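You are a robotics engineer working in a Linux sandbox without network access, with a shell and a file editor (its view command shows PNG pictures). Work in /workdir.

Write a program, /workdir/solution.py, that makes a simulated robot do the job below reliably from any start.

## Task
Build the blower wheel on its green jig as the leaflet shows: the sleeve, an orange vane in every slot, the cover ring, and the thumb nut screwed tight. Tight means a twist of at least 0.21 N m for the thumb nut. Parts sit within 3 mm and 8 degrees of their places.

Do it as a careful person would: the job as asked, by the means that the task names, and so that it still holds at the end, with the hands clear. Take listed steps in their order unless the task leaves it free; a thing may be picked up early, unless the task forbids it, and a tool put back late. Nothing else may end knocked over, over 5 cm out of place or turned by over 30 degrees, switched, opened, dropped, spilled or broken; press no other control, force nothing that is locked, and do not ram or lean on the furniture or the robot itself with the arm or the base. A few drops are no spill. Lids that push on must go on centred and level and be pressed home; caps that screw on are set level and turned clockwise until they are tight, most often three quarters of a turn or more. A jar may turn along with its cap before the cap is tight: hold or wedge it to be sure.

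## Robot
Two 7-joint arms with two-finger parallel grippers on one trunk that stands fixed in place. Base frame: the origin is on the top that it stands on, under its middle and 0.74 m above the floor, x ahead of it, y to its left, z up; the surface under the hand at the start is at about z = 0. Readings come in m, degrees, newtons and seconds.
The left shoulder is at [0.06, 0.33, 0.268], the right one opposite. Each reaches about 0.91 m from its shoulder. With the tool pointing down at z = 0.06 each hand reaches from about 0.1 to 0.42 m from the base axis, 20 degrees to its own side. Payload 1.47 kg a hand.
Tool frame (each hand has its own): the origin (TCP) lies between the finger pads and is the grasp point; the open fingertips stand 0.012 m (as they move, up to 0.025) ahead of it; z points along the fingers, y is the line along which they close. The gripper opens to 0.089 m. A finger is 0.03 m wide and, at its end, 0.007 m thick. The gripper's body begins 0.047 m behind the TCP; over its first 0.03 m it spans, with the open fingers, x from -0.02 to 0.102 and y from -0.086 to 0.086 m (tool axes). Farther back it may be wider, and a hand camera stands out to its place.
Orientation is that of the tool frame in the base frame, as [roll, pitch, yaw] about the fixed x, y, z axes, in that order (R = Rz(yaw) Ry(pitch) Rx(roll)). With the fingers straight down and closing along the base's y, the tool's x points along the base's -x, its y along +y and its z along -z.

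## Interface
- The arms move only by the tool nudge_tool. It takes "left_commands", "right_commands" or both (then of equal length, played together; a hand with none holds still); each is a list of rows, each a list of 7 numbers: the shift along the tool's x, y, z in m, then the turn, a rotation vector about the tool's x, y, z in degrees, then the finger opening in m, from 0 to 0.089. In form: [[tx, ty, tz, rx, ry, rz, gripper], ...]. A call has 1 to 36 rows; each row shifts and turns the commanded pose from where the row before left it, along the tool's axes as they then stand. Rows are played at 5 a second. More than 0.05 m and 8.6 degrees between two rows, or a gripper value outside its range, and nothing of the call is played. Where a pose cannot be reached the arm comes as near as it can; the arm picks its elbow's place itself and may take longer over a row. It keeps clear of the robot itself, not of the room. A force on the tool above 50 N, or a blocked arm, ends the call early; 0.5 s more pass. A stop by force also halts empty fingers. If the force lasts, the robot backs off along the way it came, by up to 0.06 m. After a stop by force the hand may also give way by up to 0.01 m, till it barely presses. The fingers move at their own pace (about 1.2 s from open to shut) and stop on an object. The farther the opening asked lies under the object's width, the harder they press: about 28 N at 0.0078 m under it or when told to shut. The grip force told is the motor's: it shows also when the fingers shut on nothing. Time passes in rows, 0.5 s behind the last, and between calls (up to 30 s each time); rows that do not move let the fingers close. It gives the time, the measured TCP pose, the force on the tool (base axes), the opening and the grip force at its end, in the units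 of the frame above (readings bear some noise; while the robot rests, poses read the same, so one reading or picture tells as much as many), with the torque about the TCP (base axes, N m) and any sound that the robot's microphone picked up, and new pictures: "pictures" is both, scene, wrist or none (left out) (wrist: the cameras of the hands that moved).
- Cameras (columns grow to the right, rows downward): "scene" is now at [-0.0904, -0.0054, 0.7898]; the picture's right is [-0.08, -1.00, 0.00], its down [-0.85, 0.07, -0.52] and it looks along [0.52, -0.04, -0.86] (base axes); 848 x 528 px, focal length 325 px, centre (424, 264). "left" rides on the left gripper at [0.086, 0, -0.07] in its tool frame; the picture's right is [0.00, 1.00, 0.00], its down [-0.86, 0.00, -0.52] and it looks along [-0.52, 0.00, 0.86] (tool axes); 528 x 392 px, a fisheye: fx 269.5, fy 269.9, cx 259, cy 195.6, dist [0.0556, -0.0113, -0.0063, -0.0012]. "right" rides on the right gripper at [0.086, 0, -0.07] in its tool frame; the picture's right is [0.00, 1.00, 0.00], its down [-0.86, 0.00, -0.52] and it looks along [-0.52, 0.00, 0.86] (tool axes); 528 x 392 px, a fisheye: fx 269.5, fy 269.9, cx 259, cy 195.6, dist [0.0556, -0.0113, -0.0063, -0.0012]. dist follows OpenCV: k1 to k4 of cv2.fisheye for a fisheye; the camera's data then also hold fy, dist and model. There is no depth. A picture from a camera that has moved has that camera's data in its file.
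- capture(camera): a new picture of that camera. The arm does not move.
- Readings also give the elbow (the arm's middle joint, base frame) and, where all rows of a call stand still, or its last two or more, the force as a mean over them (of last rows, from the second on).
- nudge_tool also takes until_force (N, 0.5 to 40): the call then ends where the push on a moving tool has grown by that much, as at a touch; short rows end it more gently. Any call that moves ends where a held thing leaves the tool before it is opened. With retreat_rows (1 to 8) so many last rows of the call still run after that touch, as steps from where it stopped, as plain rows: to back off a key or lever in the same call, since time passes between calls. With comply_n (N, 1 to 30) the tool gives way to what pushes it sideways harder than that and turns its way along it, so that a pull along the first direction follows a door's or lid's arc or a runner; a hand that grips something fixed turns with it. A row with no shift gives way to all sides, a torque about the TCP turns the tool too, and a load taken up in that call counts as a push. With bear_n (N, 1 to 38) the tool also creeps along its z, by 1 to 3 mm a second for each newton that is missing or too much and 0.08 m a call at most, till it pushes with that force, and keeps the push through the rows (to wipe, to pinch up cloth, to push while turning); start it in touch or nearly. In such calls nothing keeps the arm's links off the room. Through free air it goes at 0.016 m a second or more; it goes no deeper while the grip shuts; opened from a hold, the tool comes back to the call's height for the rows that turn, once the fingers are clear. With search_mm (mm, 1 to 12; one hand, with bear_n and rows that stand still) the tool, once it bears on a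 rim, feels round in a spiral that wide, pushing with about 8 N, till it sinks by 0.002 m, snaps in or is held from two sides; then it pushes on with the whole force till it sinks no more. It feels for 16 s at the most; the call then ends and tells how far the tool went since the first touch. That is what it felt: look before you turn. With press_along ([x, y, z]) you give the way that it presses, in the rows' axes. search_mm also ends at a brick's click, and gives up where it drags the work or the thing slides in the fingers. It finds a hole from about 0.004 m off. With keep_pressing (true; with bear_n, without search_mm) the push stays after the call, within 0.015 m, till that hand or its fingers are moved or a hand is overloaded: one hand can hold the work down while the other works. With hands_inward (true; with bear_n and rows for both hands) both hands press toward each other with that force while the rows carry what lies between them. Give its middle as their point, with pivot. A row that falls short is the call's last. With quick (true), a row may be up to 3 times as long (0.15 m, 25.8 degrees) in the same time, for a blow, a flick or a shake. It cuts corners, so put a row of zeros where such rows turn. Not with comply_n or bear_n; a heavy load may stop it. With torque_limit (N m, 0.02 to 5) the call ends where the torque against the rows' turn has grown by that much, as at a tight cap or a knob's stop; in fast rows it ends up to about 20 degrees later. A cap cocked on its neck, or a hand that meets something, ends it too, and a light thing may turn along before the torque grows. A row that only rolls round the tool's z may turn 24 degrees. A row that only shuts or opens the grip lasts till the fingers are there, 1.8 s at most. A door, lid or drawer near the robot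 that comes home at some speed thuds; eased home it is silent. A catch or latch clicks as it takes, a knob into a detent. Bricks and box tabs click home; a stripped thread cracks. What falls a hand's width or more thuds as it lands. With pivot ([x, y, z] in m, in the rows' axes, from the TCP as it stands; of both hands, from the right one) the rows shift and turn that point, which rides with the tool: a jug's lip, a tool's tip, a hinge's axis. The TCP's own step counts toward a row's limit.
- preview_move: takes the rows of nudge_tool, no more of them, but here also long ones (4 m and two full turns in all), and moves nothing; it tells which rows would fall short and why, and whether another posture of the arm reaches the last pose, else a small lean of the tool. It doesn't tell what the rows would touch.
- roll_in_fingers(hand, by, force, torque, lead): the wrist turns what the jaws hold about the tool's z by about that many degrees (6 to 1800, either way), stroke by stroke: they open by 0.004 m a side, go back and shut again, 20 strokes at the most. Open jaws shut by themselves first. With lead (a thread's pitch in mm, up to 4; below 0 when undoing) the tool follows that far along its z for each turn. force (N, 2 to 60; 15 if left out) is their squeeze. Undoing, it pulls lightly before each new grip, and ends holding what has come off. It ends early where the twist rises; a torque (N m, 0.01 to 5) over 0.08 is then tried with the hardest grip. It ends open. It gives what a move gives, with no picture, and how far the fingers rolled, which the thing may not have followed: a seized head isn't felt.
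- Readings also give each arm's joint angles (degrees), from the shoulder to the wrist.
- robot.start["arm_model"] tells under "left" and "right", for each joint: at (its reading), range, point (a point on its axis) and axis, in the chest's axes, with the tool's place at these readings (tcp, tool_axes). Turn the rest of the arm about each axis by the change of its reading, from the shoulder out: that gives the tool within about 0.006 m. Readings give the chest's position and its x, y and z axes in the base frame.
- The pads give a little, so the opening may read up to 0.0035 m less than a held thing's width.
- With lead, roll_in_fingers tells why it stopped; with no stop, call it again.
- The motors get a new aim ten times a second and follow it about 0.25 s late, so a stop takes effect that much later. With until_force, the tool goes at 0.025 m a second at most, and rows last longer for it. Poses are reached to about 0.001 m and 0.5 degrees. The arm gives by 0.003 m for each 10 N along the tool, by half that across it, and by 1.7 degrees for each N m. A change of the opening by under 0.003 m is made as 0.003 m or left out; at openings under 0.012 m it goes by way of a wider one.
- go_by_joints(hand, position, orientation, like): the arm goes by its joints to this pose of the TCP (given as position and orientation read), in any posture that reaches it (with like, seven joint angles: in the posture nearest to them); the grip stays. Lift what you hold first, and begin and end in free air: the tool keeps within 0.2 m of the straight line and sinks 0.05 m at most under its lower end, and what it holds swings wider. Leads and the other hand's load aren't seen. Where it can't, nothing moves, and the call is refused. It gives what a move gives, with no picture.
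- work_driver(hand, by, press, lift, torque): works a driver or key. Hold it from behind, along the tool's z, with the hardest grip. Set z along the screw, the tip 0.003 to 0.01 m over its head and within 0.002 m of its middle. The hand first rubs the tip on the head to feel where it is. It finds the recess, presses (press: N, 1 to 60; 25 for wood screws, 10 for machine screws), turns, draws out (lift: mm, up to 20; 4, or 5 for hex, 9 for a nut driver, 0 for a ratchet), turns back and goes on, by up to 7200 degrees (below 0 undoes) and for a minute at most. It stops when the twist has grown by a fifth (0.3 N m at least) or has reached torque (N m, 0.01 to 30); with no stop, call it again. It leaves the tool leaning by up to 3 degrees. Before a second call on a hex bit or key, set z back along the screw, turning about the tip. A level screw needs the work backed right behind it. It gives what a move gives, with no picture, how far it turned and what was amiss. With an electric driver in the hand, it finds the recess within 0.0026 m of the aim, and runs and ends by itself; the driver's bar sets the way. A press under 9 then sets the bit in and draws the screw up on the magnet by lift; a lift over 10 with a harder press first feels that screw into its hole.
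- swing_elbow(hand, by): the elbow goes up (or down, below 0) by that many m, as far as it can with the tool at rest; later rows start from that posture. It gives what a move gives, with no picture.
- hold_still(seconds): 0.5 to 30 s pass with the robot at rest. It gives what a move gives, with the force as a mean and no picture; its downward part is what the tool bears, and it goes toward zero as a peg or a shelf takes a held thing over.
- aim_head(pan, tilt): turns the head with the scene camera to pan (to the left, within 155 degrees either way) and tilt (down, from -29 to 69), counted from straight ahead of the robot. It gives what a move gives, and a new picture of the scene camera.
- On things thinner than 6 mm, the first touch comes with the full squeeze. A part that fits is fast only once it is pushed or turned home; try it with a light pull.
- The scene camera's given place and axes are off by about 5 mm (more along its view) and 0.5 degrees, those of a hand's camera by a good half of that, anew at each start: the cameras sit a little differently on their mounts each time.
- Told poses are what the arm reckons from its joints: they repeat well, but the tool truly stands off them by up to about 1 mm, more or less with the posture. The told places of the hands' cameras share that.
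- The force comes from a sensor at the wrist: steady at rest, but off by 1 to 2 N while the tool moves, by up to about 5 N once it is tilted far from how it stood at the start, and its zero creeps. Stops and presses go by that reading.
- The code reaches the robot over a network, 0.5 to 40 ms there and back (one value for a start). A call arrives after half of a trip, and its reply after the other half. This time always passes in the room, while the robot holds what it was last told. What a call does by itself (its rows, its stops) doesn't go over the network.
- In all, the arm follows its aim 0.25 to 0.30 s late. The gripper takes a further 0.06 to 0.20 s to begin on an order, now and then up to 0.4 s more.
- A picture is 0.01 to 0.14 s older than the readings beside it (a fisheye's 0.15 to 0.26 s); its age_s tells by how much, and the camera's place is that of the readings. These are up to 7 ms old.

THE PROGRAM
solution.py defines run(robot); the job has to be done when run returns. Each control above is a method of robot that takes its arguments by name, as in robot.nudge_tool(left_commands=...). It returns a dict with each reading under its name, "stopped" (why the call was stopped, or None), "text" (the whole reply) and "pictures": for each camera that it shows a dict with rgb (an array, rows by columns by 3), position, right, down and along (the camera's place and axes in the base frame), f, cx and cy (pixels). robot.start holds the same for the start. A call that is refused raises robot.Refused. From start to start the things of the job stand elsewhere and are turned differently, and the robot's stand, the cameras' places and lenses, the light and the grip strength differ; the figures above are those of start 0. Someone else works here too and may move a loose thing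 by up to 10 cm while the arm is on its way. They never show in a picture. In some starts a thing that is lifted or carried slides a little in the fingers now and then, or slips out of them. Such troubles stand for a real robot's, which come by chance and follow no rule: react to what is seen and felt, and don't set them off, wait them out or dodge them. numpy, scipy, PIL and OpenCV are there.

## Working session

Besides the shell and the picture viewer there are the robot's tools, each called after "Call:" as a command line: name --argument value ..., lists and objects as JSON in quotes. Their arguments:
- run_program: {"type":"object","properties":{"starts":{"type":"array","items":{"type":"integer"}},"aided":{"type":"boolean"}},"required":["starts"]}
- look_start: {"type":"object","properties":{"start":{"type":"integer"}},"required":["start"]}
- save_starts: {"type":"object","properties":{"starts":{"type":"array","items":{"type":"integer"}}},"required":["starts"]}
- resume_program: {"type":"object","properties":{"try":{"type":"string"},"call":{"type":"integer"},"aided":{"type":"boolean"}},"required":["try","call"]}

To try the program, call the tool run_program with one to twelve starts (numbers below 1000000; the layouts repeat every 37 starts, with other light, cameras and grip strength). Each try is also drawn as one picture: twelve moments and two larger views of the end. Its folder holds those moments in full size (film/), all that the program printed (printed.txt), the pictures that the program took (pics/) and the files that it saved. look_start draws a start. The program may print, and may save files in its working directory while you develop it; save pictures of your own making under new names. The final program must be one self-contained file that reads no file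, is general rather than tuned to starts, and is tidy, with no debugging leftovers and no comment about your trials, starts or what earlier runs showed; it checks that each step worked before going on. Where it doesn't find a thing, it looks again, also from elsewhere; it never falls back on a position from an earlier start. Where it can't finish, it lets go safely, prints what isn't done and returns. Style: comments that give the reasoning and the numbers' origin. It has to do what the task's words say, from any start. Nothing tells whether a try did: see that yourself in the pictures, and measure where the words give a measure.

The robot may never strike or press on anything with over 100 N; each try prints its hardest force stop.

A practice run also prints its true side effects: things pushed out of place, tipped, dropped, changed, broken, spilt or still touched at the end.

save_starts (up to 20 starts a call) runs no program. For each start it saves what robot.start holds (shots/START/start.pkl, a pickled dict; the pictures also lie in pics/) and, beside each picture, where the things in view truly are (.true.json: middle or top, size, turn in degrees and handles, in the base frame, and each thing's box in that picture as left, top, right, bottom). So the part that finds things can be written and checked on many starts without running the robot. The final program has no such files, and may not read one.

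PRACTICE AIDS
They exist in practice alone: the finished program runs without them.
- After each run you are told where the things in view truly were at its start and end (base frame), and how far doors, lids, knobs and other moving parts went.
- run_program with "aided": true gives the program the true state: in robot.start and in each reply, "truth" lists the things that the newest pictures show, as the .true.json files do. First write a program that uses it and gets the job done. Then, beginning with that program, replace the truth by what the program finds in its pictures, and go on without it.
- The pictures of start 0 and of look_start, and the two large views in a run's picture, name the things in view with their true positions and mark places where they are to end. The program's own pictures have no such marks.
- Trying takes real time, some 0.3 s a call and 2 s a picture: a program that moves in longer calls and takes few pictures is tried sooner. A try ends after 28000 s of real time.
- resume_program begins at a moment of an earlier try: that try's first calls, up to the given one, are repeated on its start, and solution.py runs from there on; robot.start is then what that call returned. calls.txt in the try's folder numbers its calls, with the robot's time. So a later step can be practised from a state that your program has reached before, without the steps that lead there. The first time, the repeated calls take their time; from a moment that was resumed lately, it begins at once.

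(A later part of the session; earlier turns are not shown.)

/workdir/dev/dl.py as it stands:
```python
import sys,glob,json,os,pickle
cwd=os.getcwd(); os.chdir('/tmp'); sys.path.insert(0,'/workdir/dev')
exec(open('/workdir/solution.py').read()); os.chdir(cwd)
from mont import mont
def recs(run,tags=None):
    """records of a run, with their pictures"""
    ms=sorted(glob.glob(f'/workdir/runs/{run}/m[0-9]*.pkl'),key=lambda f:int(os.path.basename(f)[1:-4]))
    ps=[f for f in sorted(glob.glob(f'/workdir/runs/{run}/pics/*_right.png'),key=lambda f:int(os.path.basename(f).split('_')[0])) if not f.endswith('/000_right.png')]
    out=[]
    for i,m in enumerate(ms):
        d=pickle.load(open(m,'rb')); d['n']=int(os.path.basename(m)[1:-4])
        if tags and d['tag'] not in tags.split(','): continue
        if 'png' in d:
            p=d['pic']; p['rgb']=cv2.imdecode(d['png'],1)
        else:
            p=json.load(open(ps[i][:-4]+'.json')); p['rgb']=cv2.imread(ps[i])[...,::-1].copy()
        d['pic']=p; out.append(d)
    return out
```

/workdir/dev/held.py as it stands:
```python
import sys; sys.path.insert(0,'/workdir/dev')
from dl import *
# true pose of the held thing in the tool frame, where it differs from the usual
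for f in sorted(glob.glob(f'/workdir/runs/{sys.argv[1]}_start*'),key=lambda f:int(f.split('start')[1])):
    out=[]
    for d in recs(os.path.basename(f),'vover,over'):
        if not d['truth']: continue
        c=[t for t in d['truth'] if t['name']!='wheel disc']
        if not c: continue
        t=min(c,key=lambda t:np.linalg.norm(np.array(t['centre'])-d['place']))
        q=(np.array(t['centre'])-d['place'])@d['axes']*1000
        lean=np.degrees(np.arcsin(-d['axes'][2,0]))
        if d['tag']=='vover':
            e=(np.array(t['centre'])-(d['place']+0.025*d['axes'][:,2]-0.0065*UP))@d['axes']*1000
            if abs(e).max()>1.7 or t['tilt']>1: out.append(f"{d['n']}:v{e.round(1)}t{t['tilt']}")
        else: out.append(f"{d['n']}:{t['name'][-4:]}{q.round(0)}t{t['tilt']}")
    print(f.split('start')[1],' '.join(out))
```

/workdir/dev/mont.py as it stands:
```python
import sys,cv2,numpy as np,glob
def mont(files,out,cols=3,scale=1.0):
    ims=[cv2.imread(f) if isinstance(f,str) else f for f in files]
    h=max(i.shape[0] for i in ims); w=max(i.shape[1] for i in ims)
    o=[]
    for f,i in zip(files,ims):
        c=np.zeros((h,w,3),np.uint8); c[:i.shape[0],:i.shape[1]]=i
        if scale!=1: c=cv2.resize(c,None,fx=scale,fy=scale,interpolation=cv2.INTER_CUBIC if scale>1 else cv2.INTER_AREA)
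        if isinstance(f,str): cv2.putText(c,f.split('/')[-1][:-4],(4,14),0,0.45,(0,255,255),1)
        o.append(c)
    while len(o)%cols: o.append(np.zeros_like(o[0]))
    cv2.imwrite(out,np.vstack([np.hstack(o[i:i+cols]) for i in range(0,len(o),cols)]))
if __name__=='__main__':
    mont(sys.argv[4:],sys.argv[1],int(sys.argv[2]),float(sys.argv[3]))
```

Call:
run_program --starts '[8,9,11,1,14,15,16,17,18,19,20,21]' --aided true

```text
start 8: the program ran to its end; ended at 598 s after 242 calls; force stops 0; side effects: none; picture: runs/017_start8/film.png
truly, at the start (base frame, m): orange vane middle [0.234, -0.363, 0.027], turned 0.0 degrees; orange vane middle [0.234, -0.401, 0.027], turned 0.0 degrees; orange vane middle [0.234, -0.439, 0.027], turned 0.0 degrees; orange vane middle [0.234, -0.477, 0.027], turned 0.0 degrees; orange vane middle [0.29, -0.363, 0.027], turned 0.0 degrees; orange vane middle [0.29, -0.401, 0.027], turned 0.0 degrees; orange vane middle [0.29, -0.439, 0.027], turned 0.0 degrees; orange vane middle [0.29, -0.477, 0.027], turned 0.0 degrees; orange vane middle [0.346, -0.363, 0.027], turned 0.0 degrees; orange vane middle [0.346, -0.401, 0.027], turned 0.0 degrees; orange vane middle [0.346, -0.439, 0.027], turned 0.0 degrees; orange vane middle [0.346, -0.477, 0.027], turned 0.0 degrees; spacer sleeve middle [0.43, -0.243, 0.021], turned 110.0 degrees; cover ring middle [0.257, -0.025, 0.009], turned -163.0 degrees; thumb nut middle [0.118, -0.258, 0.007], turned 40.0 degrees; small black dome nut middle [0.455, 0.14, 0.012], turned -82.0 degrees
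truly, at the end (base frame, m): orange vane middle [0.275, -0.167, 0.046], turned 125.0 degrees; orange vane middle [0.275, -0.283, 0.046], turned -55.0 degrees; orange vane middle [0.304, -0.275, 0.046], turned -25.0 degrees; orange vane middle [0.325, -0.196, 0.046], turned 65.0 degrees; orange vane middle [0.325, -0.254, 0.046], turned 5.0 degrees; orange vane middle [0.333, -0.225, 0.046], turned 35.0 degrees; orange vane middle [0.304, -0.175, 0.046], turned 95.0 degrees; orange vane middle [0.225, -0.196, 0.046], turned 5.0 degrees; orange vane middle [0.246, -0.175, 0.046], turned -24.0 degrees; orange vane middle [0.217, -0.225, 0.046], turned 36.0 degrees; orange vane middle [0.225, -0.254, 0.046], turned 65.0 degrees; orange vane middle [0.246, -0.275, 0.046], turned 95.0 degrees; spacer sleeve middle [0.275, -0.225, 0.046], turned 49.0 degrees; cover ring middle [0.275, -0.225, 0.075], turned 150.0 degrees; thumb nut middle [0.275, -0.225, 0.091], turned -1.0 degrees; wheel disc middle [0.275, -0.225, 0.053], turned -90.0 degrees

start 9: the program ran to its end; ended at 384 s after 229 calls; force stops 0; side effects: none; picture: runs/017_start9/film.png
truly, at the start (base frame, m): orange vane middle [0.184, -0.313, 0.027], turned 0.0 degrees; orange vane middle [0.184, -0.351, 0.027], turned 0.0 degrees; orange vane middle [0.184, -0.389, 0.027], turned 0.0 degrees; orange vane middle [0.184, -0.427, 0.027], turned 0.0 degrees; orange vane middle [0.24, -0.313, 0.027], turned 0.0 degrees; orange vane middle [0.24, -0.351, 0.027], turned 0.0 degrees; orange vane middle [0.24, -0.389, 0.027], turned 0.0 degrees; orange vane middle [0.24, -0.427, 0.027], turned 0.0 degrees; orange vane middle [0.296, -0.313, 0.027], turned 0.0 degrees; orange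 vane middle [0.296, -0.351, 0.027], turned 0.0 degrees; orange vane middle [0.296, -0.389, 0.027], turned 0.0 degrees; orange vane middle [0.296, -0.427, 0.027], turned 0.0 degrees; spacer sleeve middle [0.381, -0.421, 0.021], turned 21.0 degrees; cover ring middle [0.281, 0.044, 0.009], turned -137.0 degrees; thumb nut middle [0.114, -0.222, 0.007], turned -53.0 degrees; leaflet middle [0.523, -0.168, 0.133], turned -89.0 degrees
truly, at the end (base frame, m): orange vane middle [0.175, -0.145, 0.046], turned 4.0 degrees; orange vane middle [0.167, -0.174, 0.046], turned 34.0 degrees; orange vane middle [0.175, -0.203, 0.046], turned 64.0 degrees; orange vane middle [0.197, -0.125, 0.046], turned -25.0 degrees; orange vane middle [0.225, -0.233, 0.046], turned -56.0 degrees; orange vane middle [0.254, -0.225, 0.046], turned -25.0 degrees; orange vane middle [0.275, -0.204, 0.046], turned 5.0 degrees; orange vane middle [0.283, -0.175, 0.046], turned 35.0 degrees; orange vane middle [0.276, -0.146, 0.046], turned 65.0 degrees; orange vane middle [0.371, -0.22, 0.001], turned -169.0 degrees; orange vane middle [0.255, -0.125, 0.046], turned 95.0 degrees; orange vane middle [0.226, -0.116, 0.046], turned 124.0 degrees; spacer sleeve middle [0.225, -0.175, 0.046], turned 77.0 degrees; cover ring middle [0.281, 0.044, 0.009], turned -137.0 degrees; thumb nut middle [0.139, -0.027, 0.007], turned -24.0 degrees; small black dome nut middle [0.405, 0.19, 0.012], turned -82.0 degrees
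no vane can be brought to its slot

start 11: the program ran to its end; ended at 584 s after 242 calls; force stops 0; side effects: none; picture: runs/017_start11/film.png
truly, at the start (base frame, m): orange vane middle [0.234, -0.313, 0.027], turned 0.0 degrees; orange vane middle [0.234, -0.351, 0.027], turned 0.0 degrees; orange vane middle [0.234, -0.389, 0.027], turned 0.0 degrees; orange vane middle [0.234, -0.427, 0.027], turned 0.0 degrees; orange vane middle [0.29, -0.313, 0.027], turned 0.0 degrees; orange vane middle [0.29, -0.351, 0.027], turned 0.0 degrees; orange vane middle [0.29, -0.389, 0.027], turned 0.0 degrees; orange vane middle [0.29, -0.427, 0.027], turned 0.0 degrees; orange vane middle [0.346, -0.313, 0.027], turned 0.0 degrees; orange vane middle [0.346, -0.351, 0.027], turned 0.0 degrees; orange vane middle [0.346, -0.389, 0.027], turned 0.0 degrees; orange vane middle [0.346, -0.427, 0.027], turned 0.0 degrees; spacer sleeve middle [0.422, -0.23, 0.021], turned 78.0 degrees; cover ring middle [0.312, 0.036, 0.009], turned 83.0 degrees; thumb nut middle [0.421, -0.13, 0.007], turned -155.0 degrees; leaflet middle [0.569, -0.175, 0.133], turned -90.0 degrees
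truly, at the end (base frame, m): orange vane middle [0.276, -0.117, 0.046], turned 124.0 degrees; orange vane middle [0.247, -0.124, 0.046], turned -26.0 degrees; orange vane middle [0.274, -0.233, 0.046], turned -56.0 degrees; orange vane middle [0.303, -0.226, 0.046], turned -26.0 degrees; orange vane middle [0.325, -0.205, 0.046], turned 4.0 degrees; orange vane middle [0.333, -0.177, 0.046], turned 34.0 degrees; orange vane middle [0.326, -0.147, 0.046], turned 64.0 degrees; orange vane middle [0.306, -0.126, 0.046], turned 94.0 degrees; orange vane middle [0.225, -0.145, 0.046], turned 3.0 degrees; orange vane middle [0.217, -0.174, 0.046], turned 34.0 degrees; orange vane middle [0.224, -0.203, 0.046], turned 63.0 degrees; orange vane middle [0.245, -0.224, 0.046], turned 94.0 degrees; spacer sleeve middle [0.275, -0.175, 0.046], turned 58.0 degrees; cover ring middle [0.275, -0.175, 0.075], turned 29.0 degrees; thumb nut middle [0.275, -0.175, 0.091], turned 155.0 degrees; wheel disc middle [0.275, -0.175, 0.053], turned -91.0 degrees

start 1: the program ran to its end; ended at 621 s after 245 calls; force stops 0; side effects: none; picture: runs/017_start1/film.png
truly, at the start (base frame, m): orange vane middle [0.234, -0.363, 0.027], turned 0.0 degrees; orange vane middle [0.234, -0.401, 0.027], turned 0.0 degrees; orange vane middle [0.234, -0.439, 0.027], turned 0.0 degrees; orange vane middle [0.234, -0.477, 0.027], turned 0.0 degrees; orange vane middle [0.29, -0.363, 0.027], turned 0.0 degrees; orange vane middle [0.29, -0.401, 0.027], turned 0.0 degrees; orange vane middle [0.29, -0.439, 0.027], turned 0.0 degrees; orange vane middle [0.29, -0.477, 0.027], turned 0.0 degrees; orange vane middle [0.346, -0.363, 0.027], turned 0.0 degrees; orange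 vane middle [0.346, -0.401, 0.027], turned 0.0 degrees; orange vane middle [0.346, -0.439, 0.027], turned 0.0 degrees; orange vane middle [0.346, -0.477, 0.027], turned 0.0 degrees; spacer sleeve middle [0.393, -0.149, 0.021], turned 23.0 degrees; cover ring middle [0.333, -0.003, 0.009], turned -174.0 degrees; thumb nut middle [0.124, -0.433, 0.007], turned -49.0 degrees; leaflet middle [0.571, -0.246, 0.133], turned -93.0 degrees
truly, at the end (base frame, m): orange vane middle [0.274, -0.167, 0.046], turned 126.0 degrees; orange vane middle [0.276, -0.283, 0.046], turned -54.0 degrees; orange vane middle [0.305, -0.275, 0.046], turned -24.0 degrees; orange vane middle [0.325, -0.195, 0.046], turned 67.0 degrees; orange vane middle [0.326, -0.253, 0.046], turned 6.0 degrees; orange vane middle [0.333, -0.224, 0.046], turned 36.0 degrees; orange vane middle [0.303, -0.174, 0.046], turned 96.0 degrees; orange vane middle [0.224, -0.197, 0.046], turned 6.0 degrees; orange vane middle [0.245, -0.175, 0.046], turned -24.0 degrees; orange vane middle [0.217, -0.226, 0.046], turned 36.0 degrees; orange vane middle [0.226, -0.255, 0.046], turned 66.0 degrees; orange vane middle [0.247, -0.276, 0.046], turned 96.0 degrees; spacer sleeve middle [0.275, -0.225, 0.046], turned 21.0 degrees; cover ring middle [0.275, -0.225, 0.075], turned 151.0 degrees; thumb nut middle [0.275, -0.225, 0.091], turned 29.0 degrees; wheel disc middle [0.275, -0.225, 0.053], turned -89.0 degrees

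start 14: the program ran to its end; ended at 446 s after 226 calls; force stops 0; side effects: none; picture: runs/017_start14/film.png
truly, at the start (base frame, m): orange vane middle [0.234, -0.263, 0.027], turned 0.0 degrees; orange vane middle [0.234, -0.301, 0.027], turned 0.0 degrees; orange vane middle [0.234, -0.339, 0.027], turned 0.0 degrees; orange vane middle [0.234, -0.377, 0.027], turned 0.0 degrees; orange vane middle [0.29, -0.263, 0.027], turned 0.0 degrees; orange vane middle [0.29, -0.301, 0.027], turned 0.0 degrees; orange vane middle [0.29, -0.339, 0.027], turned 0.0 degrees; orange vane middle [0.29, -0.377, 0.027], turned 0.0 degrees; orange vane middle [0.346, -0.263, 0.027], turned 0.0 degrees; orange vane middle [0.346, -0.301, 0.027], turned 0.0 degrees; orange vane middle [0.346, -0.339, 0.027], turned 0.0 degrees; orange vane middle [0.346, -0.377, 0.027], turned 0.0 degrees; spacer sleeve middle [0.121, -0.145, 0.021], turned 25.0 degrees; cover ring middle [0.236, 0.073, 0.009], turned -1.0 degrees; thumb nut middle [0.392, -0.126, 0.007], turned -98.0 degrees; leaflet middle [0.553, -0.022, 0.133], turned -82.0 degrees
truly, at the end (base frame, m): orange vane middle [0.305, -0.174, 0.046], turned -24.0 degrees; orange vane middle [0.244, -0.076, 0.046], turned -23.0 degrees; orange vane middle [0.273, -0.067, 0.046], turned 127.0 degrees; orange vane middle [0.276, -0.183, 0.046], turned -53.0 degrees; orange vane middle [0.302, -0.074, 0.046], turned 97.0 degrees; orange vane middle [0.333, -0.124, 0.046], turned 36.0 degrees; orange vane middle [0.326, -0.153, 0.046], turned 6.0 degrees; orange vane middle [0.324, -0.095, 0.046], turned 66.0 degrees; orange vane middle [0.346, -0.263, 0.027], turned 0.0 degrees; orange vane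 middle [0.217, -0.127, 0.046], turned 37.0 degrees; orange vane middle [0.224, -0.098, 0.046], turned 7.0 degrees; orange vane middle [0.345, -0.377, 0.027], turned 0.0 degrees; spacer sleeve middle [0.275, -0.125, 0.046], turned -5.0 degrees; cover ring middle [0.236, 0.073, 0.009], turned -1.0 degrees; thumb nut middle [0.392, -0.126, 0.007], turned -98.0 degrees; leaflet middle [0.553, -0.022, 0.133], turned -82.0 degrees
a vane does not go into its slot

start 15: the program ran to its end; ended at 752 s after 254 calls; force stops 0; side effects: none; picture: runs/017_start15/film.png
truly, at the start (base frame, m): orange vane middle [0.234, -0.263, 0.027], turned 0.0 degrees; orange vane middle [0.234, -0.301, 0.027], turned 0.0 degrees; orange vane middle [0.234, -0.339, 0.027], turned 0.0 degrees; orange vane middle [0.234, -0.377, 0.027], turned 0.0 degrees; orange vane middle [0.29, -0.263, 0.027], turned 0.0 degrees; orange vane middle [0.29, -0.301, 0.027], turned 0.0 degrees; orange vane middle [0.29, -0.339, 0.027], turned 0.0 degrees; orange vane middle [0.29, -0.377, 0.027], turned 0.0 degrees; orange vane middle [0.346, -0.263, 0.027], turned 0.0 degrees; orange vane middle [0.346, -0.301, 0.027], turned 0.0 degrees; orange vane middle [0.346, -0.339, 0.027], turned 0.0 degrees; orange vane middle [0.346, -0.377, 0.027], turned 0.0 degrees; spacer sleeve middle [0.425, 0.013, 0.021], turned -102.0 degrees; cover ring middle [0.305, 0.055, 0.009], turned 12.0 degrees; thumb nut middle [0.39, -0.217, 0.007], turned 84.0 degrees; leaflet middle [0.562, -0.153, 0.133], turned -91.0 degrees
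truly, at the end (base frame, m): orange vane middle [0.303, -0.176, 0.046], turned -26.0 degrees; orange vane middle [0.247, -0.074, 0.046], turned -26.0 degrees; orange vane middle [0.276, -0.067, 0.046], turned 124.0 degrees; orange vane middle [0.274, -0.183, 0.046], turned -56.0 degrees; orange vane middle [0.305, -0.075, 0.046], turned 94.0 degrees; orange vane middle [0.333, -0.126, 0.046], turned 34.0 degrees; orange vane middle [0.325, -0.155, 0.046], turned 4.0 degrees; orange vane middle [0.326, -0.097, 0.046], turned 64.0 degrees; orange vane middle [0.245, -0.175, 0.046], turned 94.0 degrees; orange vane middle [0.217, -0.124, 0.046], turned 34.0 degrees; orange vane middle [0.226, -0.095, 0.046], turned 4.0 degrees; orange vane middle [0.225, -0.153, 0.046], turned 64.0 degrees; spacer sleeve middle [0.275, -0.125, 0.046], turned -134.0 degrees; cover ring middle [0.275, -0.126, 0.075], turned 29.0 degrees; thumb nut middle [0.275, -0.125, 0.091], turned 86.0 degrees; wheel disc middle [0.275, -0.125, 0.053], turned -91.0 degrees

start 16: the program ran to its end; ended at 364 s after 213 calls; force stops 0; side effects: none; picture: runs/017_start16/film.png
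truly, at the start (base frame, m): orange vane middle [0.234, -0.313, 0.027], turned 0.0 degrees; orange vane middle [0.234, -0.351, 0.027], turned 0.0 degrees; orange vane middle [0.234, -0.389, 0.027], turned 0.0 degrees; orange vane middle [0.234, -0.427, 0.027], turned 0.0 degrees; orange vane middle [0.29, -0.313, 0.027], turned 0.0 degrees; orange vane middle [0.29, -0.351, 0.027], turned 0.0 degrees; orange vane middle [0.29, -0.389, 0.027], turned 0.0 degrees; orange vane middle [0.29, -0.427, 0.027], turned 0.0 degrees; orange vane middle [0.346, -0.313, 0.027], turned 0.0 degrees; orange vane middle [0.346, -0.351, 0.027], turned 0.0 degrees; orange vane middle [0.346, -0.389, 0.027], turned 0.0 degrees; orange vane middle [0.346, -0.427, 0.027], turned 0.0 degrees; spacer sleeve middle [0.419, -0.297, 0.021], turned 50.0 degrees; cover ring middle [0.34, 0.009, 0.009], turned -94.0 degrees; thumb nut middle [0.146, -0.482, 0.007], turned 71.0 degrees; leaflet middle [0.555, -0.201, 0.133], turned -92.0 degrees
truly, at the end (base frame, m): orange vane middle [0.304, -0.125, 0.046], turned 95.0 degrees; orange vane middle [0.275, -0.117, 0.046], turned 125.0 degrees; orange vane middle [0.275, -0.233, 0.046], turned -55.0 degrees; orange vane middle [0.304, -0.225, 0.046], turned -25.0 degrees; orange vane middle [0.325, -0.204, 0.046], turned 5.0 degrees; orange vane middle [0.333, -0.175, 0.046], turned 35.0 degrees; orange vane middle [0.325, -0.146, 0.046], turned 66.0 degrees; orange vane middle [0.3, -0.459, 0.004], turned -4.0 degrees; orange vane middle [0.246, -0.125, 0.046], turned -25.0 degrees; orange vane middle [0.225, -0.146, 0.046], turned 5.0 degrees; orange vane middle [0.217, -0.175, 0.046], turned 35.0 degrees; orange vane middle [0.225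, -0.204, 0.046], turned 65.0 degrees; spacer sleeve middle [0.275, -0.175, 0.046], turned -4.0 degrees; cover ring middle [0.34, 0.009, 0.009], turned -94.0 degrees; thumb nut middle [0.146, -0.482, 0.007], turned 71.0 degrees; small black gland body middle [0.388, 0.215, 0.015], turned -102.0 degrees
no vane can be brought to its slot

start 17: the program ran to its end; ended at 568 s after 243 calls; force stops 0; side effects: none; picture: runs/017_start17/film.png
truly, at the start (base frame, m): orange vane middle [0.234, -0.313, 0.027], turned 0.0 degrees; orange vane middle [0.234, -0.351, 0.027], turned 0.0 degrees; orange vane middle [0.234, -0.389, 0.027], turned 0.0 degrees; orange vane middle [0.234, -0.427, 0.027], turned 0.0 degrees; orange vane middle [0.29, -0.313, 0.027], turned 0.0 degrees; orange vane middle [0.29, -0.351, 0.027], turned 0.0 degrees; orange vane middle [0.29, -0.389, 0.027], turned 0.0 degrees; orange vane middle [0.29, -0.427, 0.027], turned 0.0 degrees; orange vane middle [0.346, -0.313, 0.027], turned 0.0 degrees; orange vane middle [0.346, -0.351, 0.027], turned 0.0 degrees; orange vane middle [0.346, -0.389, 0.027], turned 0.0 degrees; orange vane middle [0.346, -0.427, 0.027], turned 0.0 degrees; spacer sleeve middle [0.409, -0.198, 0.021], turned 137.0 degrees; cover ring middle [0.3, 0.035, 0.009], turned -94.0 degrees; thumb nut middle [0.142, -0.07, 0.007], turned 129.0 degrees; leaflet middle [0.577, -0.186, 0.133], turned -90.0 degrees
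truly, at the end (base frame, m): orange vane middle [0.276, -0.117, 0.046], turned 124.0 degrees; orange vane middle [0.247, -0.124, 0.046], turned -26.0 degrees; orange vane middle [0.274, -0.233, 0.046], turned -56.0 degrees; orange vane middle [0.304, -0.226, 0.046], turned -26.0 degrees; orange vane middle [0.325, -0.205, 0.046], turned 4.0 degrees; orange vane middle [0.333, -0.176, 0.046], turned 34.0 degrees; orange vane middle [0.326, -0.146, 0.046], turned 64.0 degrees; orange vane middle [0.305, -0.125, 0.046], turned 94.0 degrees; orange vane middle [0.226, -0.145, 0.046], turned 4.0 degrees; orange vane middle [0.217, -0.174, 0.046], turned 34.0 degrees; orange vane middle [0.225, -0.203, 0.046], turned 64.0 degrees; orange vane middle [0.245, -0.224, 0.046], turned 95.0 degrees; spacer sleeve middle [0.275, -0.175, 0.046], turned 148.0 degrees; cover ring middle [0.275, -0.175, 0.075], turned -93.0 degrees; thumb nut middle [0.275, -0.175, 0.091], turned 79.0 degrees; wheel disc middle [0.275, -0.175, 0.053], turned -91.0 degrees

start 18: the program ran to its end; ended at 585 s after 242 calls; force stops 0; side effects: none; picture: runs/017_start18/film.png
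truly, at the start (base frame, m): orange vane middle [0.234, -0.263, 0.027], turned 0.0 degrees; orange vane middle [0.234, -0.301, 0.027], turned 0.0 degrees; orange vane middle [0.234, -0.339, 0.027], turned 0.0 degrees; orange vane middle [0.234, -0.377, 0.027], turned 0.0 degrees; orange vane middle [0.29, -0.263, 0.027], turned 0.0 degrees; orange vane middle [0.29, -0.301, 0.027], turned 0.0 degrees; orange vane middle [0.29, -0.339, 0.027], turned 0.0 degrees; orange vane middle [0.29, -0.377, 0.027], turned 0.0 degrees; orange vane middle [0.346, -0.263, 0.027], turned 0.0 degrees; orange vane middle [0.346, -0.301, 0.027], turned 0.0 degrees; orange vane middle [0.346, -0.339, 0.027], turned 0.0 degrees; orange vane middle [0.346, -0.377, 0.027], turned 0.0 degrees; spacer sleeve middle [0.384, -0.322, 0.021], turned -122.0 degrees; cover ring middle [0.315, 0.063, 0.009], turned 170.0 degrees; thumb nut middle [0.446, -0.43, 0.007], turned -13.0 degrees; leaflet middle [0.563, -0.152, 0.133], turned -91.0 degrees
truly, at the end (base frame, m): orange vane middle [0.275, -0.183, 0.046], turned -55.0 degrees; orange vane middle [0.275, -0.067, 0.046], turned 125.0 degrees; orange vane middle [0.304, -0.075, 0.046], turned 95.0 degrees; orange vane middle [0.225, -0.096, 0.046], turned 5.0 degrees; orange vane middle [0.325, -0.096, 0.046], turned 65.0 degrees; orange vane middle [0.325, -0.154, 0.046], turned 5.0 degrees; orange vane middle [0.304, -0.175, 0.046], turned -25.0 degrees; orange vane middle [0.333, -0.125, 0.046], turned 35.0 degrees; orange vane middle [0.246, -0.175, 0.046], turned 95.0 degrees; orange vane middle [0.217, -0.125, 0.046], turned 35.0 degrees; orange vane middle [0.246, -0.075, 0.046], turned -25.0 degrees; orange vane middle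 [0.225, -0.154, 0.046], turned 65.0 degrees; spacer sleeve middle [0.275, -0.124, 0.046], turned -77.0 degrees; cover ring middle [0.275, -0.125, 0.075], turned 151.0 degrees; thumb nut middle [0.275, -0.125, 0.091], turned 35.0 degrees; wheel disc middle [0.275, -0.125, 0.053], turned -90.0 degrees

start 19: the program ran to its end; ended at 677 s after 249 calls; force stops 0; side effects: none; picture: runs/017_start19/film.png
truly, at the start (base frame, m): orange vane middle [0.184, -0.213, 0.027], turned 0.0 degrees; orange vane middle [0.184, -0.251, 0.027], turned 0.0 degrees; orange vane middle [0.184, -0.289, 0.027], turned 0.0 degrees; orange vane middle [0.184, -0.327, 0.027], turned 0.0 degrees; orange vane middle [0.24, -0.213, 0.027], turned 0.0 degrees; orange vane middle [0.24, -0.251, 0.027], turned 0.0 degrees; orange vane middle [0.24, -0.289, 0.027], turned 0.0 degrees; orange vane middle [0.24, -0.327, 0.027], turned 0.0 degrees; orange vane middle [0.296, -0.213, 0.027], turned 0.0 degrees; orange vane middle [0.296, -0.251, 0.027], turned 0.0 degrees; orange vane middle [0.296, -0.289, 0.027], turned 0.0 degrees; orange vane middle [0.296, -0.327, 0.027], turned 0.0 degrees; spacer sleeve middle [0.356, -0.21, 0.021], turned -72.0 degrees; cover ring middle [0.291, 0.135, 0.009], turned -12.0 degrees; thumb nut middle [0.356, -0.142, 0.007], turned -93.0 degrees; leaflet middle [0.515, -0.073, 0.133], turned -93.0 degrees
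truly, at the end (base frame, m): orange vane middle [0.167, -0.076, 0.046], turned 36.0 degrees; orange vane middle [0.195, -0.025, 0.046], turned 156.0 degrees; orange vane middle [0.197, -0.126, 0.046], turned 96.0 degrees; orange vane middle [0.175, -0.105, 0.046], turned 66.0 degrees; orange vane middle [0.283, -0.074, 0.046], turned 36.0 degrees; orange vane middle [0.276, -0.103, 0.046], turned 6.0 degrees; orange vane middle [0.255, -0.125, 0.046], turned -25.0 degrees; orange vane middle [0.226, -0.133, 0.046], turned 126.0 degrees; orange vane middle [0.174, -0.047, 0.046], turned 6.0 degrees; orange vane middle [0.224, -0.017, 0.046], turned 126.0 degrees; orange vane middle [0.253, -0.024, 0.046], turned 95.0 degrees; orange vane middle [0.275, -0.045, 0.046], turned 65.0 degrees; spacer sleeve middle [0.225, -0.075, 0.046], turned 169.0 degrees; cover ring middle [0.225, -0.075, 0.075], turned 35.0 degrees; thumb nut middle [0.225, -0.075, 0.091], turned 17.0 degrees; wheel disc middle [0.225, -0.075, 0.053], turned -89.0 degrees

start 20: the program ran to its end; ended at 595 s after 251 calls; force stops 0; side effects: none; picture: runs/017_start20/film.png
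truly, at the start (base frame, m): orange vane middle [0.234, -0.313, 0.027], turned 0.0 degrees; orange vane middle [0.234, -0.351, 0.027], turned 0.0 degrees; orange vane middle [0.234, -0.389, 0.027], turned 0.0 degrees; orange vane middle [0.234, -0.427, 0.027], turned 0.0 degrees; orange vane middle [0.29, -0.313, 0.027], turned 0.0 degrees; orange vane middle [0.29, -0.351, 0.027], turned 0.0 degrees; orange vane middle [0.29, -0.389, 0.027], turned 0.0 degrees; orange vane middle [0.29, -0.427, 0.027], turned 0.0 degrees; orange vane middle [0.346, -0.313, 0.027], turned 0.0 degrees; orange vane middle [0.346, -0.351, 0.027], turned 0.0 degrees; orange vane middle [0.346, -0.389, 0.027], turned 0.0 degrees; orange vane middle [0.346, -0.427, 0.027], turned 0.0 degrees; spacer sleeve middle [0.413, -0.253, 0.021], turned -71.0 degrees; cover ring middle [0.322, 0.017, 0.009], turned -2.0 degrees; thumb nut middle [0.183, -0.301, 0.007], turned -88.0 degrees; leaflet middle [0.563, -0.196, 0.133], turned -91.0 degrees
truly, at the end (base frame, m): orange vane middle [0.274, -0.117, 0.046], turned 127.0 degrees; orange vane middle [0.245, -0.125, 0.046], turned -24.0 degrees; orange vane middle [0.276, -0.233, 0.046], turned -54.0 degrees; orange vane middle [0.305, -0.225, 0.046], turned -24.0 degrees; orange vane middle [0.326, -0.203, 0.046], turned 6.0 degrees; orange vane middle [0.333, -0.174, 0.046], turned 36.0 degrees; orange vane middle [0.325, -0.145, 0.046], turned 66.0 degrees; orange vane middle [0.303, -0.125, 0.046], turned 96.0 degrees; orange vane middle [0.224, -0.147, 0.046], turned 6.0 degrees; orange vane middle [0.217, -0.176, 0.046], turned 36.0 degrees; orange vane middle [0.225, -0.205, 0.046], turned 66.0 degrees; orange vane middle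 [0.246, -0.226, 0.046], turned 96.0 degrees; spacer sleeve middle [0.275, -0.175, 0.046], turned -93.0 degrees; cover ring middle [0.275, -0.175, 0.075], turned 30.0 degrees; thumb nut middle [0.275, -0.175, 0.091], turned -80.0 degrees; wheel disc middle [0.275, -0.175, 0.053], turned -89.0 degrees

start 21: the program ran to its end; ended at 468 s after 289 calls; force stops 0; side effects: none; picture: runs/017_start21/film.png
truly, at the start (base frame, m): orange vane middle [0.234, -0.313, 0.027], turned 0.0 degrees; orange vane middle [0.234, -0.351, 0.027], turned 0.0 degrees; orange vane middle [0.234, -0.389, 0.027], turned 0.0 degrees; orange vane middle [0.234, -0.427, 0.027], turned 0.0 degrees; orange vane middle [0.29, -0.313, 0.027], turned 0.0 degrees; orange vane middle [0.29, -0.351, 0.027], turned 0.0 degrees; orange vane middle [0.29, -0.389, 0.027], turned 0.0 degrees; orange vane middle [0.29, -0.427, 0.027], turned 0.0 degrees; orange vane middle [0.346, -0.313, 0.027], turned 0.0 degrees; orange vane middle [0.346, -0.351, 0.027], turned 0.0 degrees; orange vane middle [0.346, -0.389, 0.027], turned 0.0 degrees; orange vane middle [0.346, -0.427, 0.027], turned 0.0 degrees; spacer sleeve middle [0.111, -0.144, 0.021], turned 175.0 degrees; cover ring middle [0.293, 0.029, 0.009], turned -82.0 degrees; thumb nut middle [0.42, -0.417, 0.007], turned 89.0 degrees; leaflet middle [0.526, -0.1, 0.133], turned -98.0 degrees
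truly, at the end (base frame, m): 
the thumb nut could not be gripped
```

```bash
cd /workdir; python3 dev/rep.py 017; python3 dev/held.py 017
```

```text
1: L0.1 v v v6s v v5s v6s v6s v v7s v6s v6s v6s [h-0.4,-1.8 fit1.0] L12.0s L6.8 R!-0.0 
8: L0.3 v6s v v7s v v v v7s v5s v v2 v v6s L-0.0 L13.1s7 R!-0.6 
9: L0.0 <nut hemmed in> L-0.2 v v v v v <it slipped out of the fingers (2,)> <take stock> <racked 6 filled 5> v v v v7s v v <TROUBLE no vane can be brought to its slot> pv2
11: L-0.1 v6s v v6s v7s v v6s v v v6s v6s v v L0.1 L7.5 R!0.6 
14: L-0.1 v v6s v v v v v v v7s v c(0.1,7.3) v10s9 <sunk 0.0017> c(-0.5,8.5) v9s9 <sunk 0.0002> c(0.2,6.5) v9s8 <sunk 0.0012> c(0.2,6.1) v8s8 <sunk 0.0004> <TROUBLE a vane does not go into its slot> v15s7 
15: L-0.3 v6s v v v6s v6s v v v v v7s v6s v <lost cover> L12.1s L7.4 R!-13.8 
16: L-0.2 v v v6s v v7s <it slipped out of the fingers (2,)> <take stock> <racked 6 filled 5> v v7s v v6s v6s v <TROUBLE no vane can be brought to its slot> 
17: L-0.1 v7s v v6s v v v v v6s v7s v v6s v6s L11.9s L7.6 R!0.7 
18: L-0.3 v v v v v6s v v7s v6s v v6s v6s v6s L-0.1 L7.7 R!0.3 
19: L-0.1 v v5s v v v6s v7s7 <sunk -0.0007> v6s v v6s v6s v v v L-0.0 L7.2 R!-3.4 
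20: L0.1 <nut hemmed in> L0.4 v6s v v6s v v v v6s v v v v v L0.0 L7.3 R!-1.3 
21: L-0.0 v v v6s v v6s v v6s v6s v6s v7s v v L12.2s <it slipped out of the fingers (Part(name='thumb nut', radius=0.0145, h> <take stock> <racked 0 filled 12> <lost thumb> <lost thumb> <lost thumb> <lost thumb> <lost thumb> <lost thumb> <TROUBLE the thumb nut could not be gripped> 
1 28:eeve[-0.  0. 26.]t0 221:ring[ 1.  0. 21.]t0 236: nut[ 1. -0. 24.]t0
8 28:eeve[ 1.  1. 27.]t1 171:v[1.3 0.2 2.1]t0 185:v[ 1.7 -0.2 -0.8]t0 218:ring[-0. -1. 21.]t0 232: nut[-0. -1. 26.]t0
9 28:eeve[ 0. -0. 26.]t1
11 28:eeve[-0.  0. 25.]t0 187:v[ 2.1  0.2 -1.6]t0 219:ring[ 0.  0. 22.]t0 233: nut[ 0. -0. 21.]t0
14 28:eeve[ 0.  0. 26.]t0 183:v[-1.1 -0.1 10.2]t0 191:v[-0.4 -0.6  9.5]t0 199:v[-0.1 -0.3  8.9]t0 207:v[-0.2 -0.1  8.2]t0
15 28:eeve[-1.  0. 27.]t0 228:ring[-0.  0. 22.]t0 243: nut[-1.  0. 21.]t0
16 28:eeve[-1. -0. 26.]t1 41:v[-1.7  0.6  0.1]t0 168:v[-2.  -0.2 -1.3]t0
17 28:eeve[-1. -0. 27.]t0 219:ring[-1. -0. 22.]t0 234: nut[-0. -0. 20.]t0
18 28:eeve[-0.  0. 25.]t0 219:ring[ 1. -0. 22.]t0 233: nut[ 1. -0. 21.]t0
19 28:eeve[ 0. -0. 28.]t0 226:ring[-1. -0. 22.]t0 240: nut[ 1.  0. 22.]t0
20 28:eeve[ 0.  0. 25.]t0 228:ring[ 0. -0. 22.]t0 242: nut[-1. -1. 22.]t0
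21 28:eeve[-1.  0. 27.]t0 219:ring[ 1.  0. 21.]t0
```

```bash
cd /workdir; for s in 9 16 21; do echo "== $s"; grep -B4 -m1 "NOTE it slipped" runs/017_start$s/log.txt | cut -c1-170; done; echo == 14;  grep -B5 -m1 "corner \[.*0.0073" runs/017_start14/log.txt | cut -c1-170; echo; grep -A40 "NOTE racked" runs/017_start21/log.txt | grep -E "thumb" | cut -c1-220 | head -4; grep -E "rolled" runs/017_start15/log.txt runs/017_start19/log.txt| cut -c1-220; tail -32 runs/017_start15/log.txt | grep -vE "^left_|^chest|^head" | cut -c1-200 | head -16
```

```text
== 9
  127 t=217 p=[ 295.4 -352.1   58. ] y=-0 l=0 e=[-0.2 -0.4 -0.5] F=[ 0.  -0.2  0.1] T=[0.04 0.   0.01] op=0.0241 q7=39.1 
  128 t=219 p=[ 295.4 -351.6   57.9] y=-0 l=0 e=[-0.1  0.2 -0.4] F=[0.1 1.8 0.1] T=[0.14 0.   0.03] op=0.0022 q7=38.9 
  129 t=220 p=[ 296.2 -351.8   70.8] y=-0 l=0 e=[ 0.6 -0.1  0.3] F=[-0.5 -0.4  0.3] T=[ 0.06 -0.06  0.  ] op=0.0022 q7=38.1 
  130 t=222 p=[ 305.2 -260.4  159.5] y=95 l=0 e=[  51.3 -135.4   54. ] F=[-0.4 -0.4 -0.1] T=[ 0.05 -0.06 -0.01] op=0.0 q7=16.0 stopped in row 9 (right hand): the held thi
NOTE it slipped out of the fingers (2,)
== 16
  109 t=195 p=[ 290.8 -427.9   57.7] y=0 l=0 e=[-0.1 -0.3 -0.8] F=[-0.4  0.   0.1] T=[ 0.   -0.06  0.  ] op=0.0241 q7=10.4 
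  110 t=197 p=[ 290.8 -427.7   57.6] y=0 l=0 e=[-0.1  0.  -0.6] F=[-0.5  0.6 -0.2] T=[ 0.02 -0.04  0.01] op=0.002 q7=10.8 
  111 t=198 p=[ 290.6 -427.6   70.7] y=0 l=0 e=[-0.3 -0.   0.2] F=[-0.2  0.3 -0.4] T=[-0.04 -0.02 -0.01] op=0.002 q7=10.0 
  112 t=199 p=[ 294.  -422.4  159.5] y=95 l=0 e=[ -11.2 -297.7   54. ] F=[-0.6  0.1 -0.4] T=[ 0.   -0.09  0.01] op=0.0 q7=7.2 stopped in row 4 (right hand): the held thin
NOTE it slipped out of the fingers (2,)
== 21
   sight thumb nut [ 420.08 -417.21   14.  ] [-0.2  -0.23  0.  ] 0.98 1.0
  231 t=402 p=[ 420.  -417.3   27.4] y=-15 l=0 e=[-0.1 -0.1 -0.2] F=[-0.3  0.3  0. ] T=[-0.08 -0.01  0.  ] op=0.0282 q7=49.1 
  232 t=403 p=[ 419.8 -417.1   37.4] y=-15 l=0 e=[-0.3  0.1 -0.6] F=[-0.1  0.4 -0.9] T=[-0.07 -0.01  0.  ] op=0.0282 q7=48.3 
  233 t=405 p=[ 385.8 -412.6  159.8] y=36 l=0 e=[ 110.6 -237.6   31.4] F=[ 0.   0.2 -0.3] T=[-0.04  0.    0.01] op=0.0 q7=42.1 stopped in row 5 (right hand): the held thi
NOTE it slipped out of the fingers (Part(name='thumb nut', radius=0.0145, height=0.014, seat=0.084, hold=0.011),)
== 14
  179 t=321 p=[ 346.  -377.6   58.6] y=0 l=0 e=[-0.1 -0.2  0.1] F=[-0.1  0.  -0.1] T=[0.   0.   0.01] op=0.0241 q7=39.1 
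  180 t=323 p=[ 345.9 -377.5   58.6] y=0 l=0 e=[-0.2 -0.   0.1] F=[-0.2  0.6 -0.1] T=[0.03 0.01 0.  ] op=0.002 q7=39.1 
  181 t=324 p=[ 346.  -377.7   71.1] y=0 l=0 e=[-0.1 -0.3  0.6] F=[ 0.1  0.  -0.2] T=[ 0.   -0.01  0.01] op=0.002 q7=38.5 
  182 t=328 p=[ 224.4 -154.   105.7] y=65 l=0 e=[-0.2  0.3  0.2] F=[-0.2  0.2 -0.1] T=[-0.02 -0.02  0.  ] op=0.002 q7=19.8 
  183 look vover
   corner [0.0001 0.0073] [ 0.19 -0.   52.6 ] slot [ 0.32 -0.24 -0.1 ] turn -0.27 [0.23 0.3  0.  ] 0.45 1

thumb nut []
thumb nut [(2.45, 1.24, np.float64(400.0), np.float64(-434.0)), (2.45, 1.21, np.float64(400.0), np.float64(-437.0))]
   sight thumb nut [ 399.6  -433.57   14.  ] [ 1.25 -5.1   0.  ] 0.17 0.55
thumb nut [(1.36, 1.36, np.float64(400.0), np.float64(-438.0))]
runs/017_start15/log.txt:   rolled None 1100.0 left 4.1 -157.0 173.7
runs/017_start15/log.txt:   rolled None 900.0 left -0.5 -157.5 173.6
runs/017_start15/log.txt:   rolled None 854.0 left -6.5 -50.79999999999998 79.9
runs/017_start15/log.txt:   rolled None 830.0 left -9.6 -160.5 175.1
runs/017_start15/log.txt:   rolled the twist at the wrist rose to the torque asked for 645.0 left -13.8 -25.30000000000001 56.5
runs/017_start15/log.txt:fingers rolled: 645.0
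runs/017_start19/log.txt:   rolled None 1100.0 left 4.3 -143.40000000000003 171.1
runs/017_start19/log.txt:   rolled None 900.0 left 1.0 -144.2 171.3
runs/017_start19/log.txt:   rolled the twist at the wrist rose to the torque asked for 575.0 left -3.4 -4.100000000000016 47.9
runs/017_start19/log.txt:fingers rolled: 575.0
   rolled None 1100.0 left 4.1 -157.0 173.7
   rolled None 900.0 left -0.5 -157.5 173.6
   rolled None 854.0 left -6.5 -50.79999999999998 79.9
   rolled None 830.0 left -9.6 -160.5 175.1
   rolled the twist at the wrist rose to the torque asked for 645.0 left -13.8 -25.30000000000001 56.5
time_s: 751.0
right_position: [0.275, -0.1248, 0.0992]
right_orientation: [179.9, 0.0, -25.3]
right_wrist_force: [0.7, 0.1, -0.3]
right_mean force: [0.63, 0.01, -0.34]
right_ft_torque: [-0.01, 0.1, 0.02]
right_opening: 0.0436
right_grip_force: 0.1
right_joint angles: [17.2, -23.6, 28.8, 161.0, 16.9, 41.3, 56.5]
right_elbow: [-0.019, -0.3279, 0.5549]
fingers rolled: 645.0
```

```bash
cd /workdir; python3 - <<'E'
import sys; sys.path.insert(0,'/workdir/dev')
from dl import *
ims=[]
for s,i in ((9,4),(16,3),(21,3),(21,4)):
    r=recs(f'017_start{s}','survey')
    d=r[i]; print(s,d['n'],d['place'].round(3),[ (t['name'],t['centre'],t['size'],t['yaw'],t['tilt']) for t in d['truth'] if t['tilt']>5 or 'nut' in t['name']])
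    ims.append(d['pic']['rgb'][...,::-1])
mont(ims,'/tmp/m.png',2)
E
```

```text
9 134 [ 0.349 -0.19   0.25 ] [('orange vane', [0.371, -0.22, 0.001], [0.026, 0.002, 0.042], -169.0, 90), ('thumb nut', [0.139, -0.027, 0.007], [0.029, 0.029, 0.014], -24.0, 0)]
16 114 [ 0.35 -0.4   0.25] [('orange vane', [0.3, -0.459, 0.004], [0.026, 0.002, 0.042], -4.0, 98), ('thumb nut', [0.146, -0.482, 0.007], [0.029, 0.029, 0.014], 71.0, 0)]
21 235 [ 0.35 -0.4   0.25] []
21 237 [ 0.35 -0.19  0.25] []
```

View /tmp/m.png

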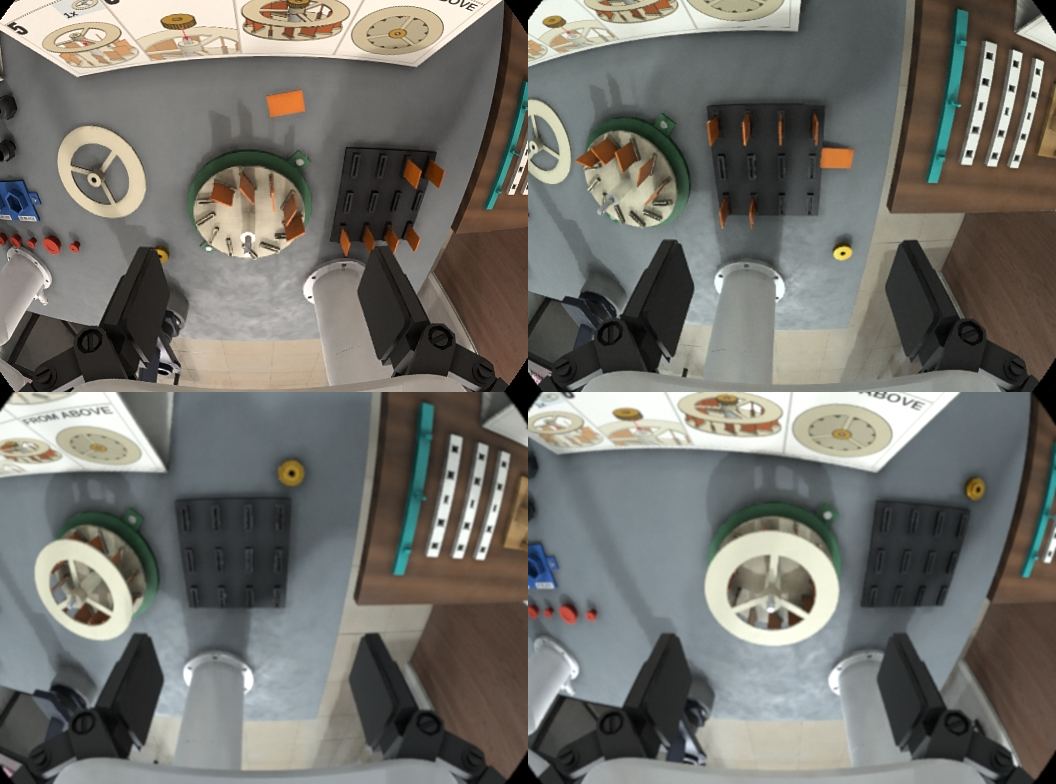

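```bash
cd /workdir; python3 - <<'E'
import sys; sys.path.insert(0,'/workdir/dev')
from dl import *
r=recs('017_start21','hover,down')
print([(d['n'],len(d['truth'] or [])) for d in recs('017_start21')][-24:])
ims=[cv2.resize(d['pic']['rgb'][110:270,180:340,::-1],None,fx=2.5,fy=2.5,interpolation=cv2.INTER_CUBIC) for d in r[4:8]]
mont(ims,'/tmp/m.png',4)
E
```

```text
[(226, 16), (230, 16), (235, 0), (237, 0), (239, 0), (241, 0), (243, 0), (245, 0), (247, 0), (250, 0), (253, 0), (256, 0), (259, 0), (262, 0), (265, 0), (268, 0), (271, 0), (274, 0), (277, 0), (280, 0), (283, 0), (285, 0), (287, 0), (289, 0)]
```

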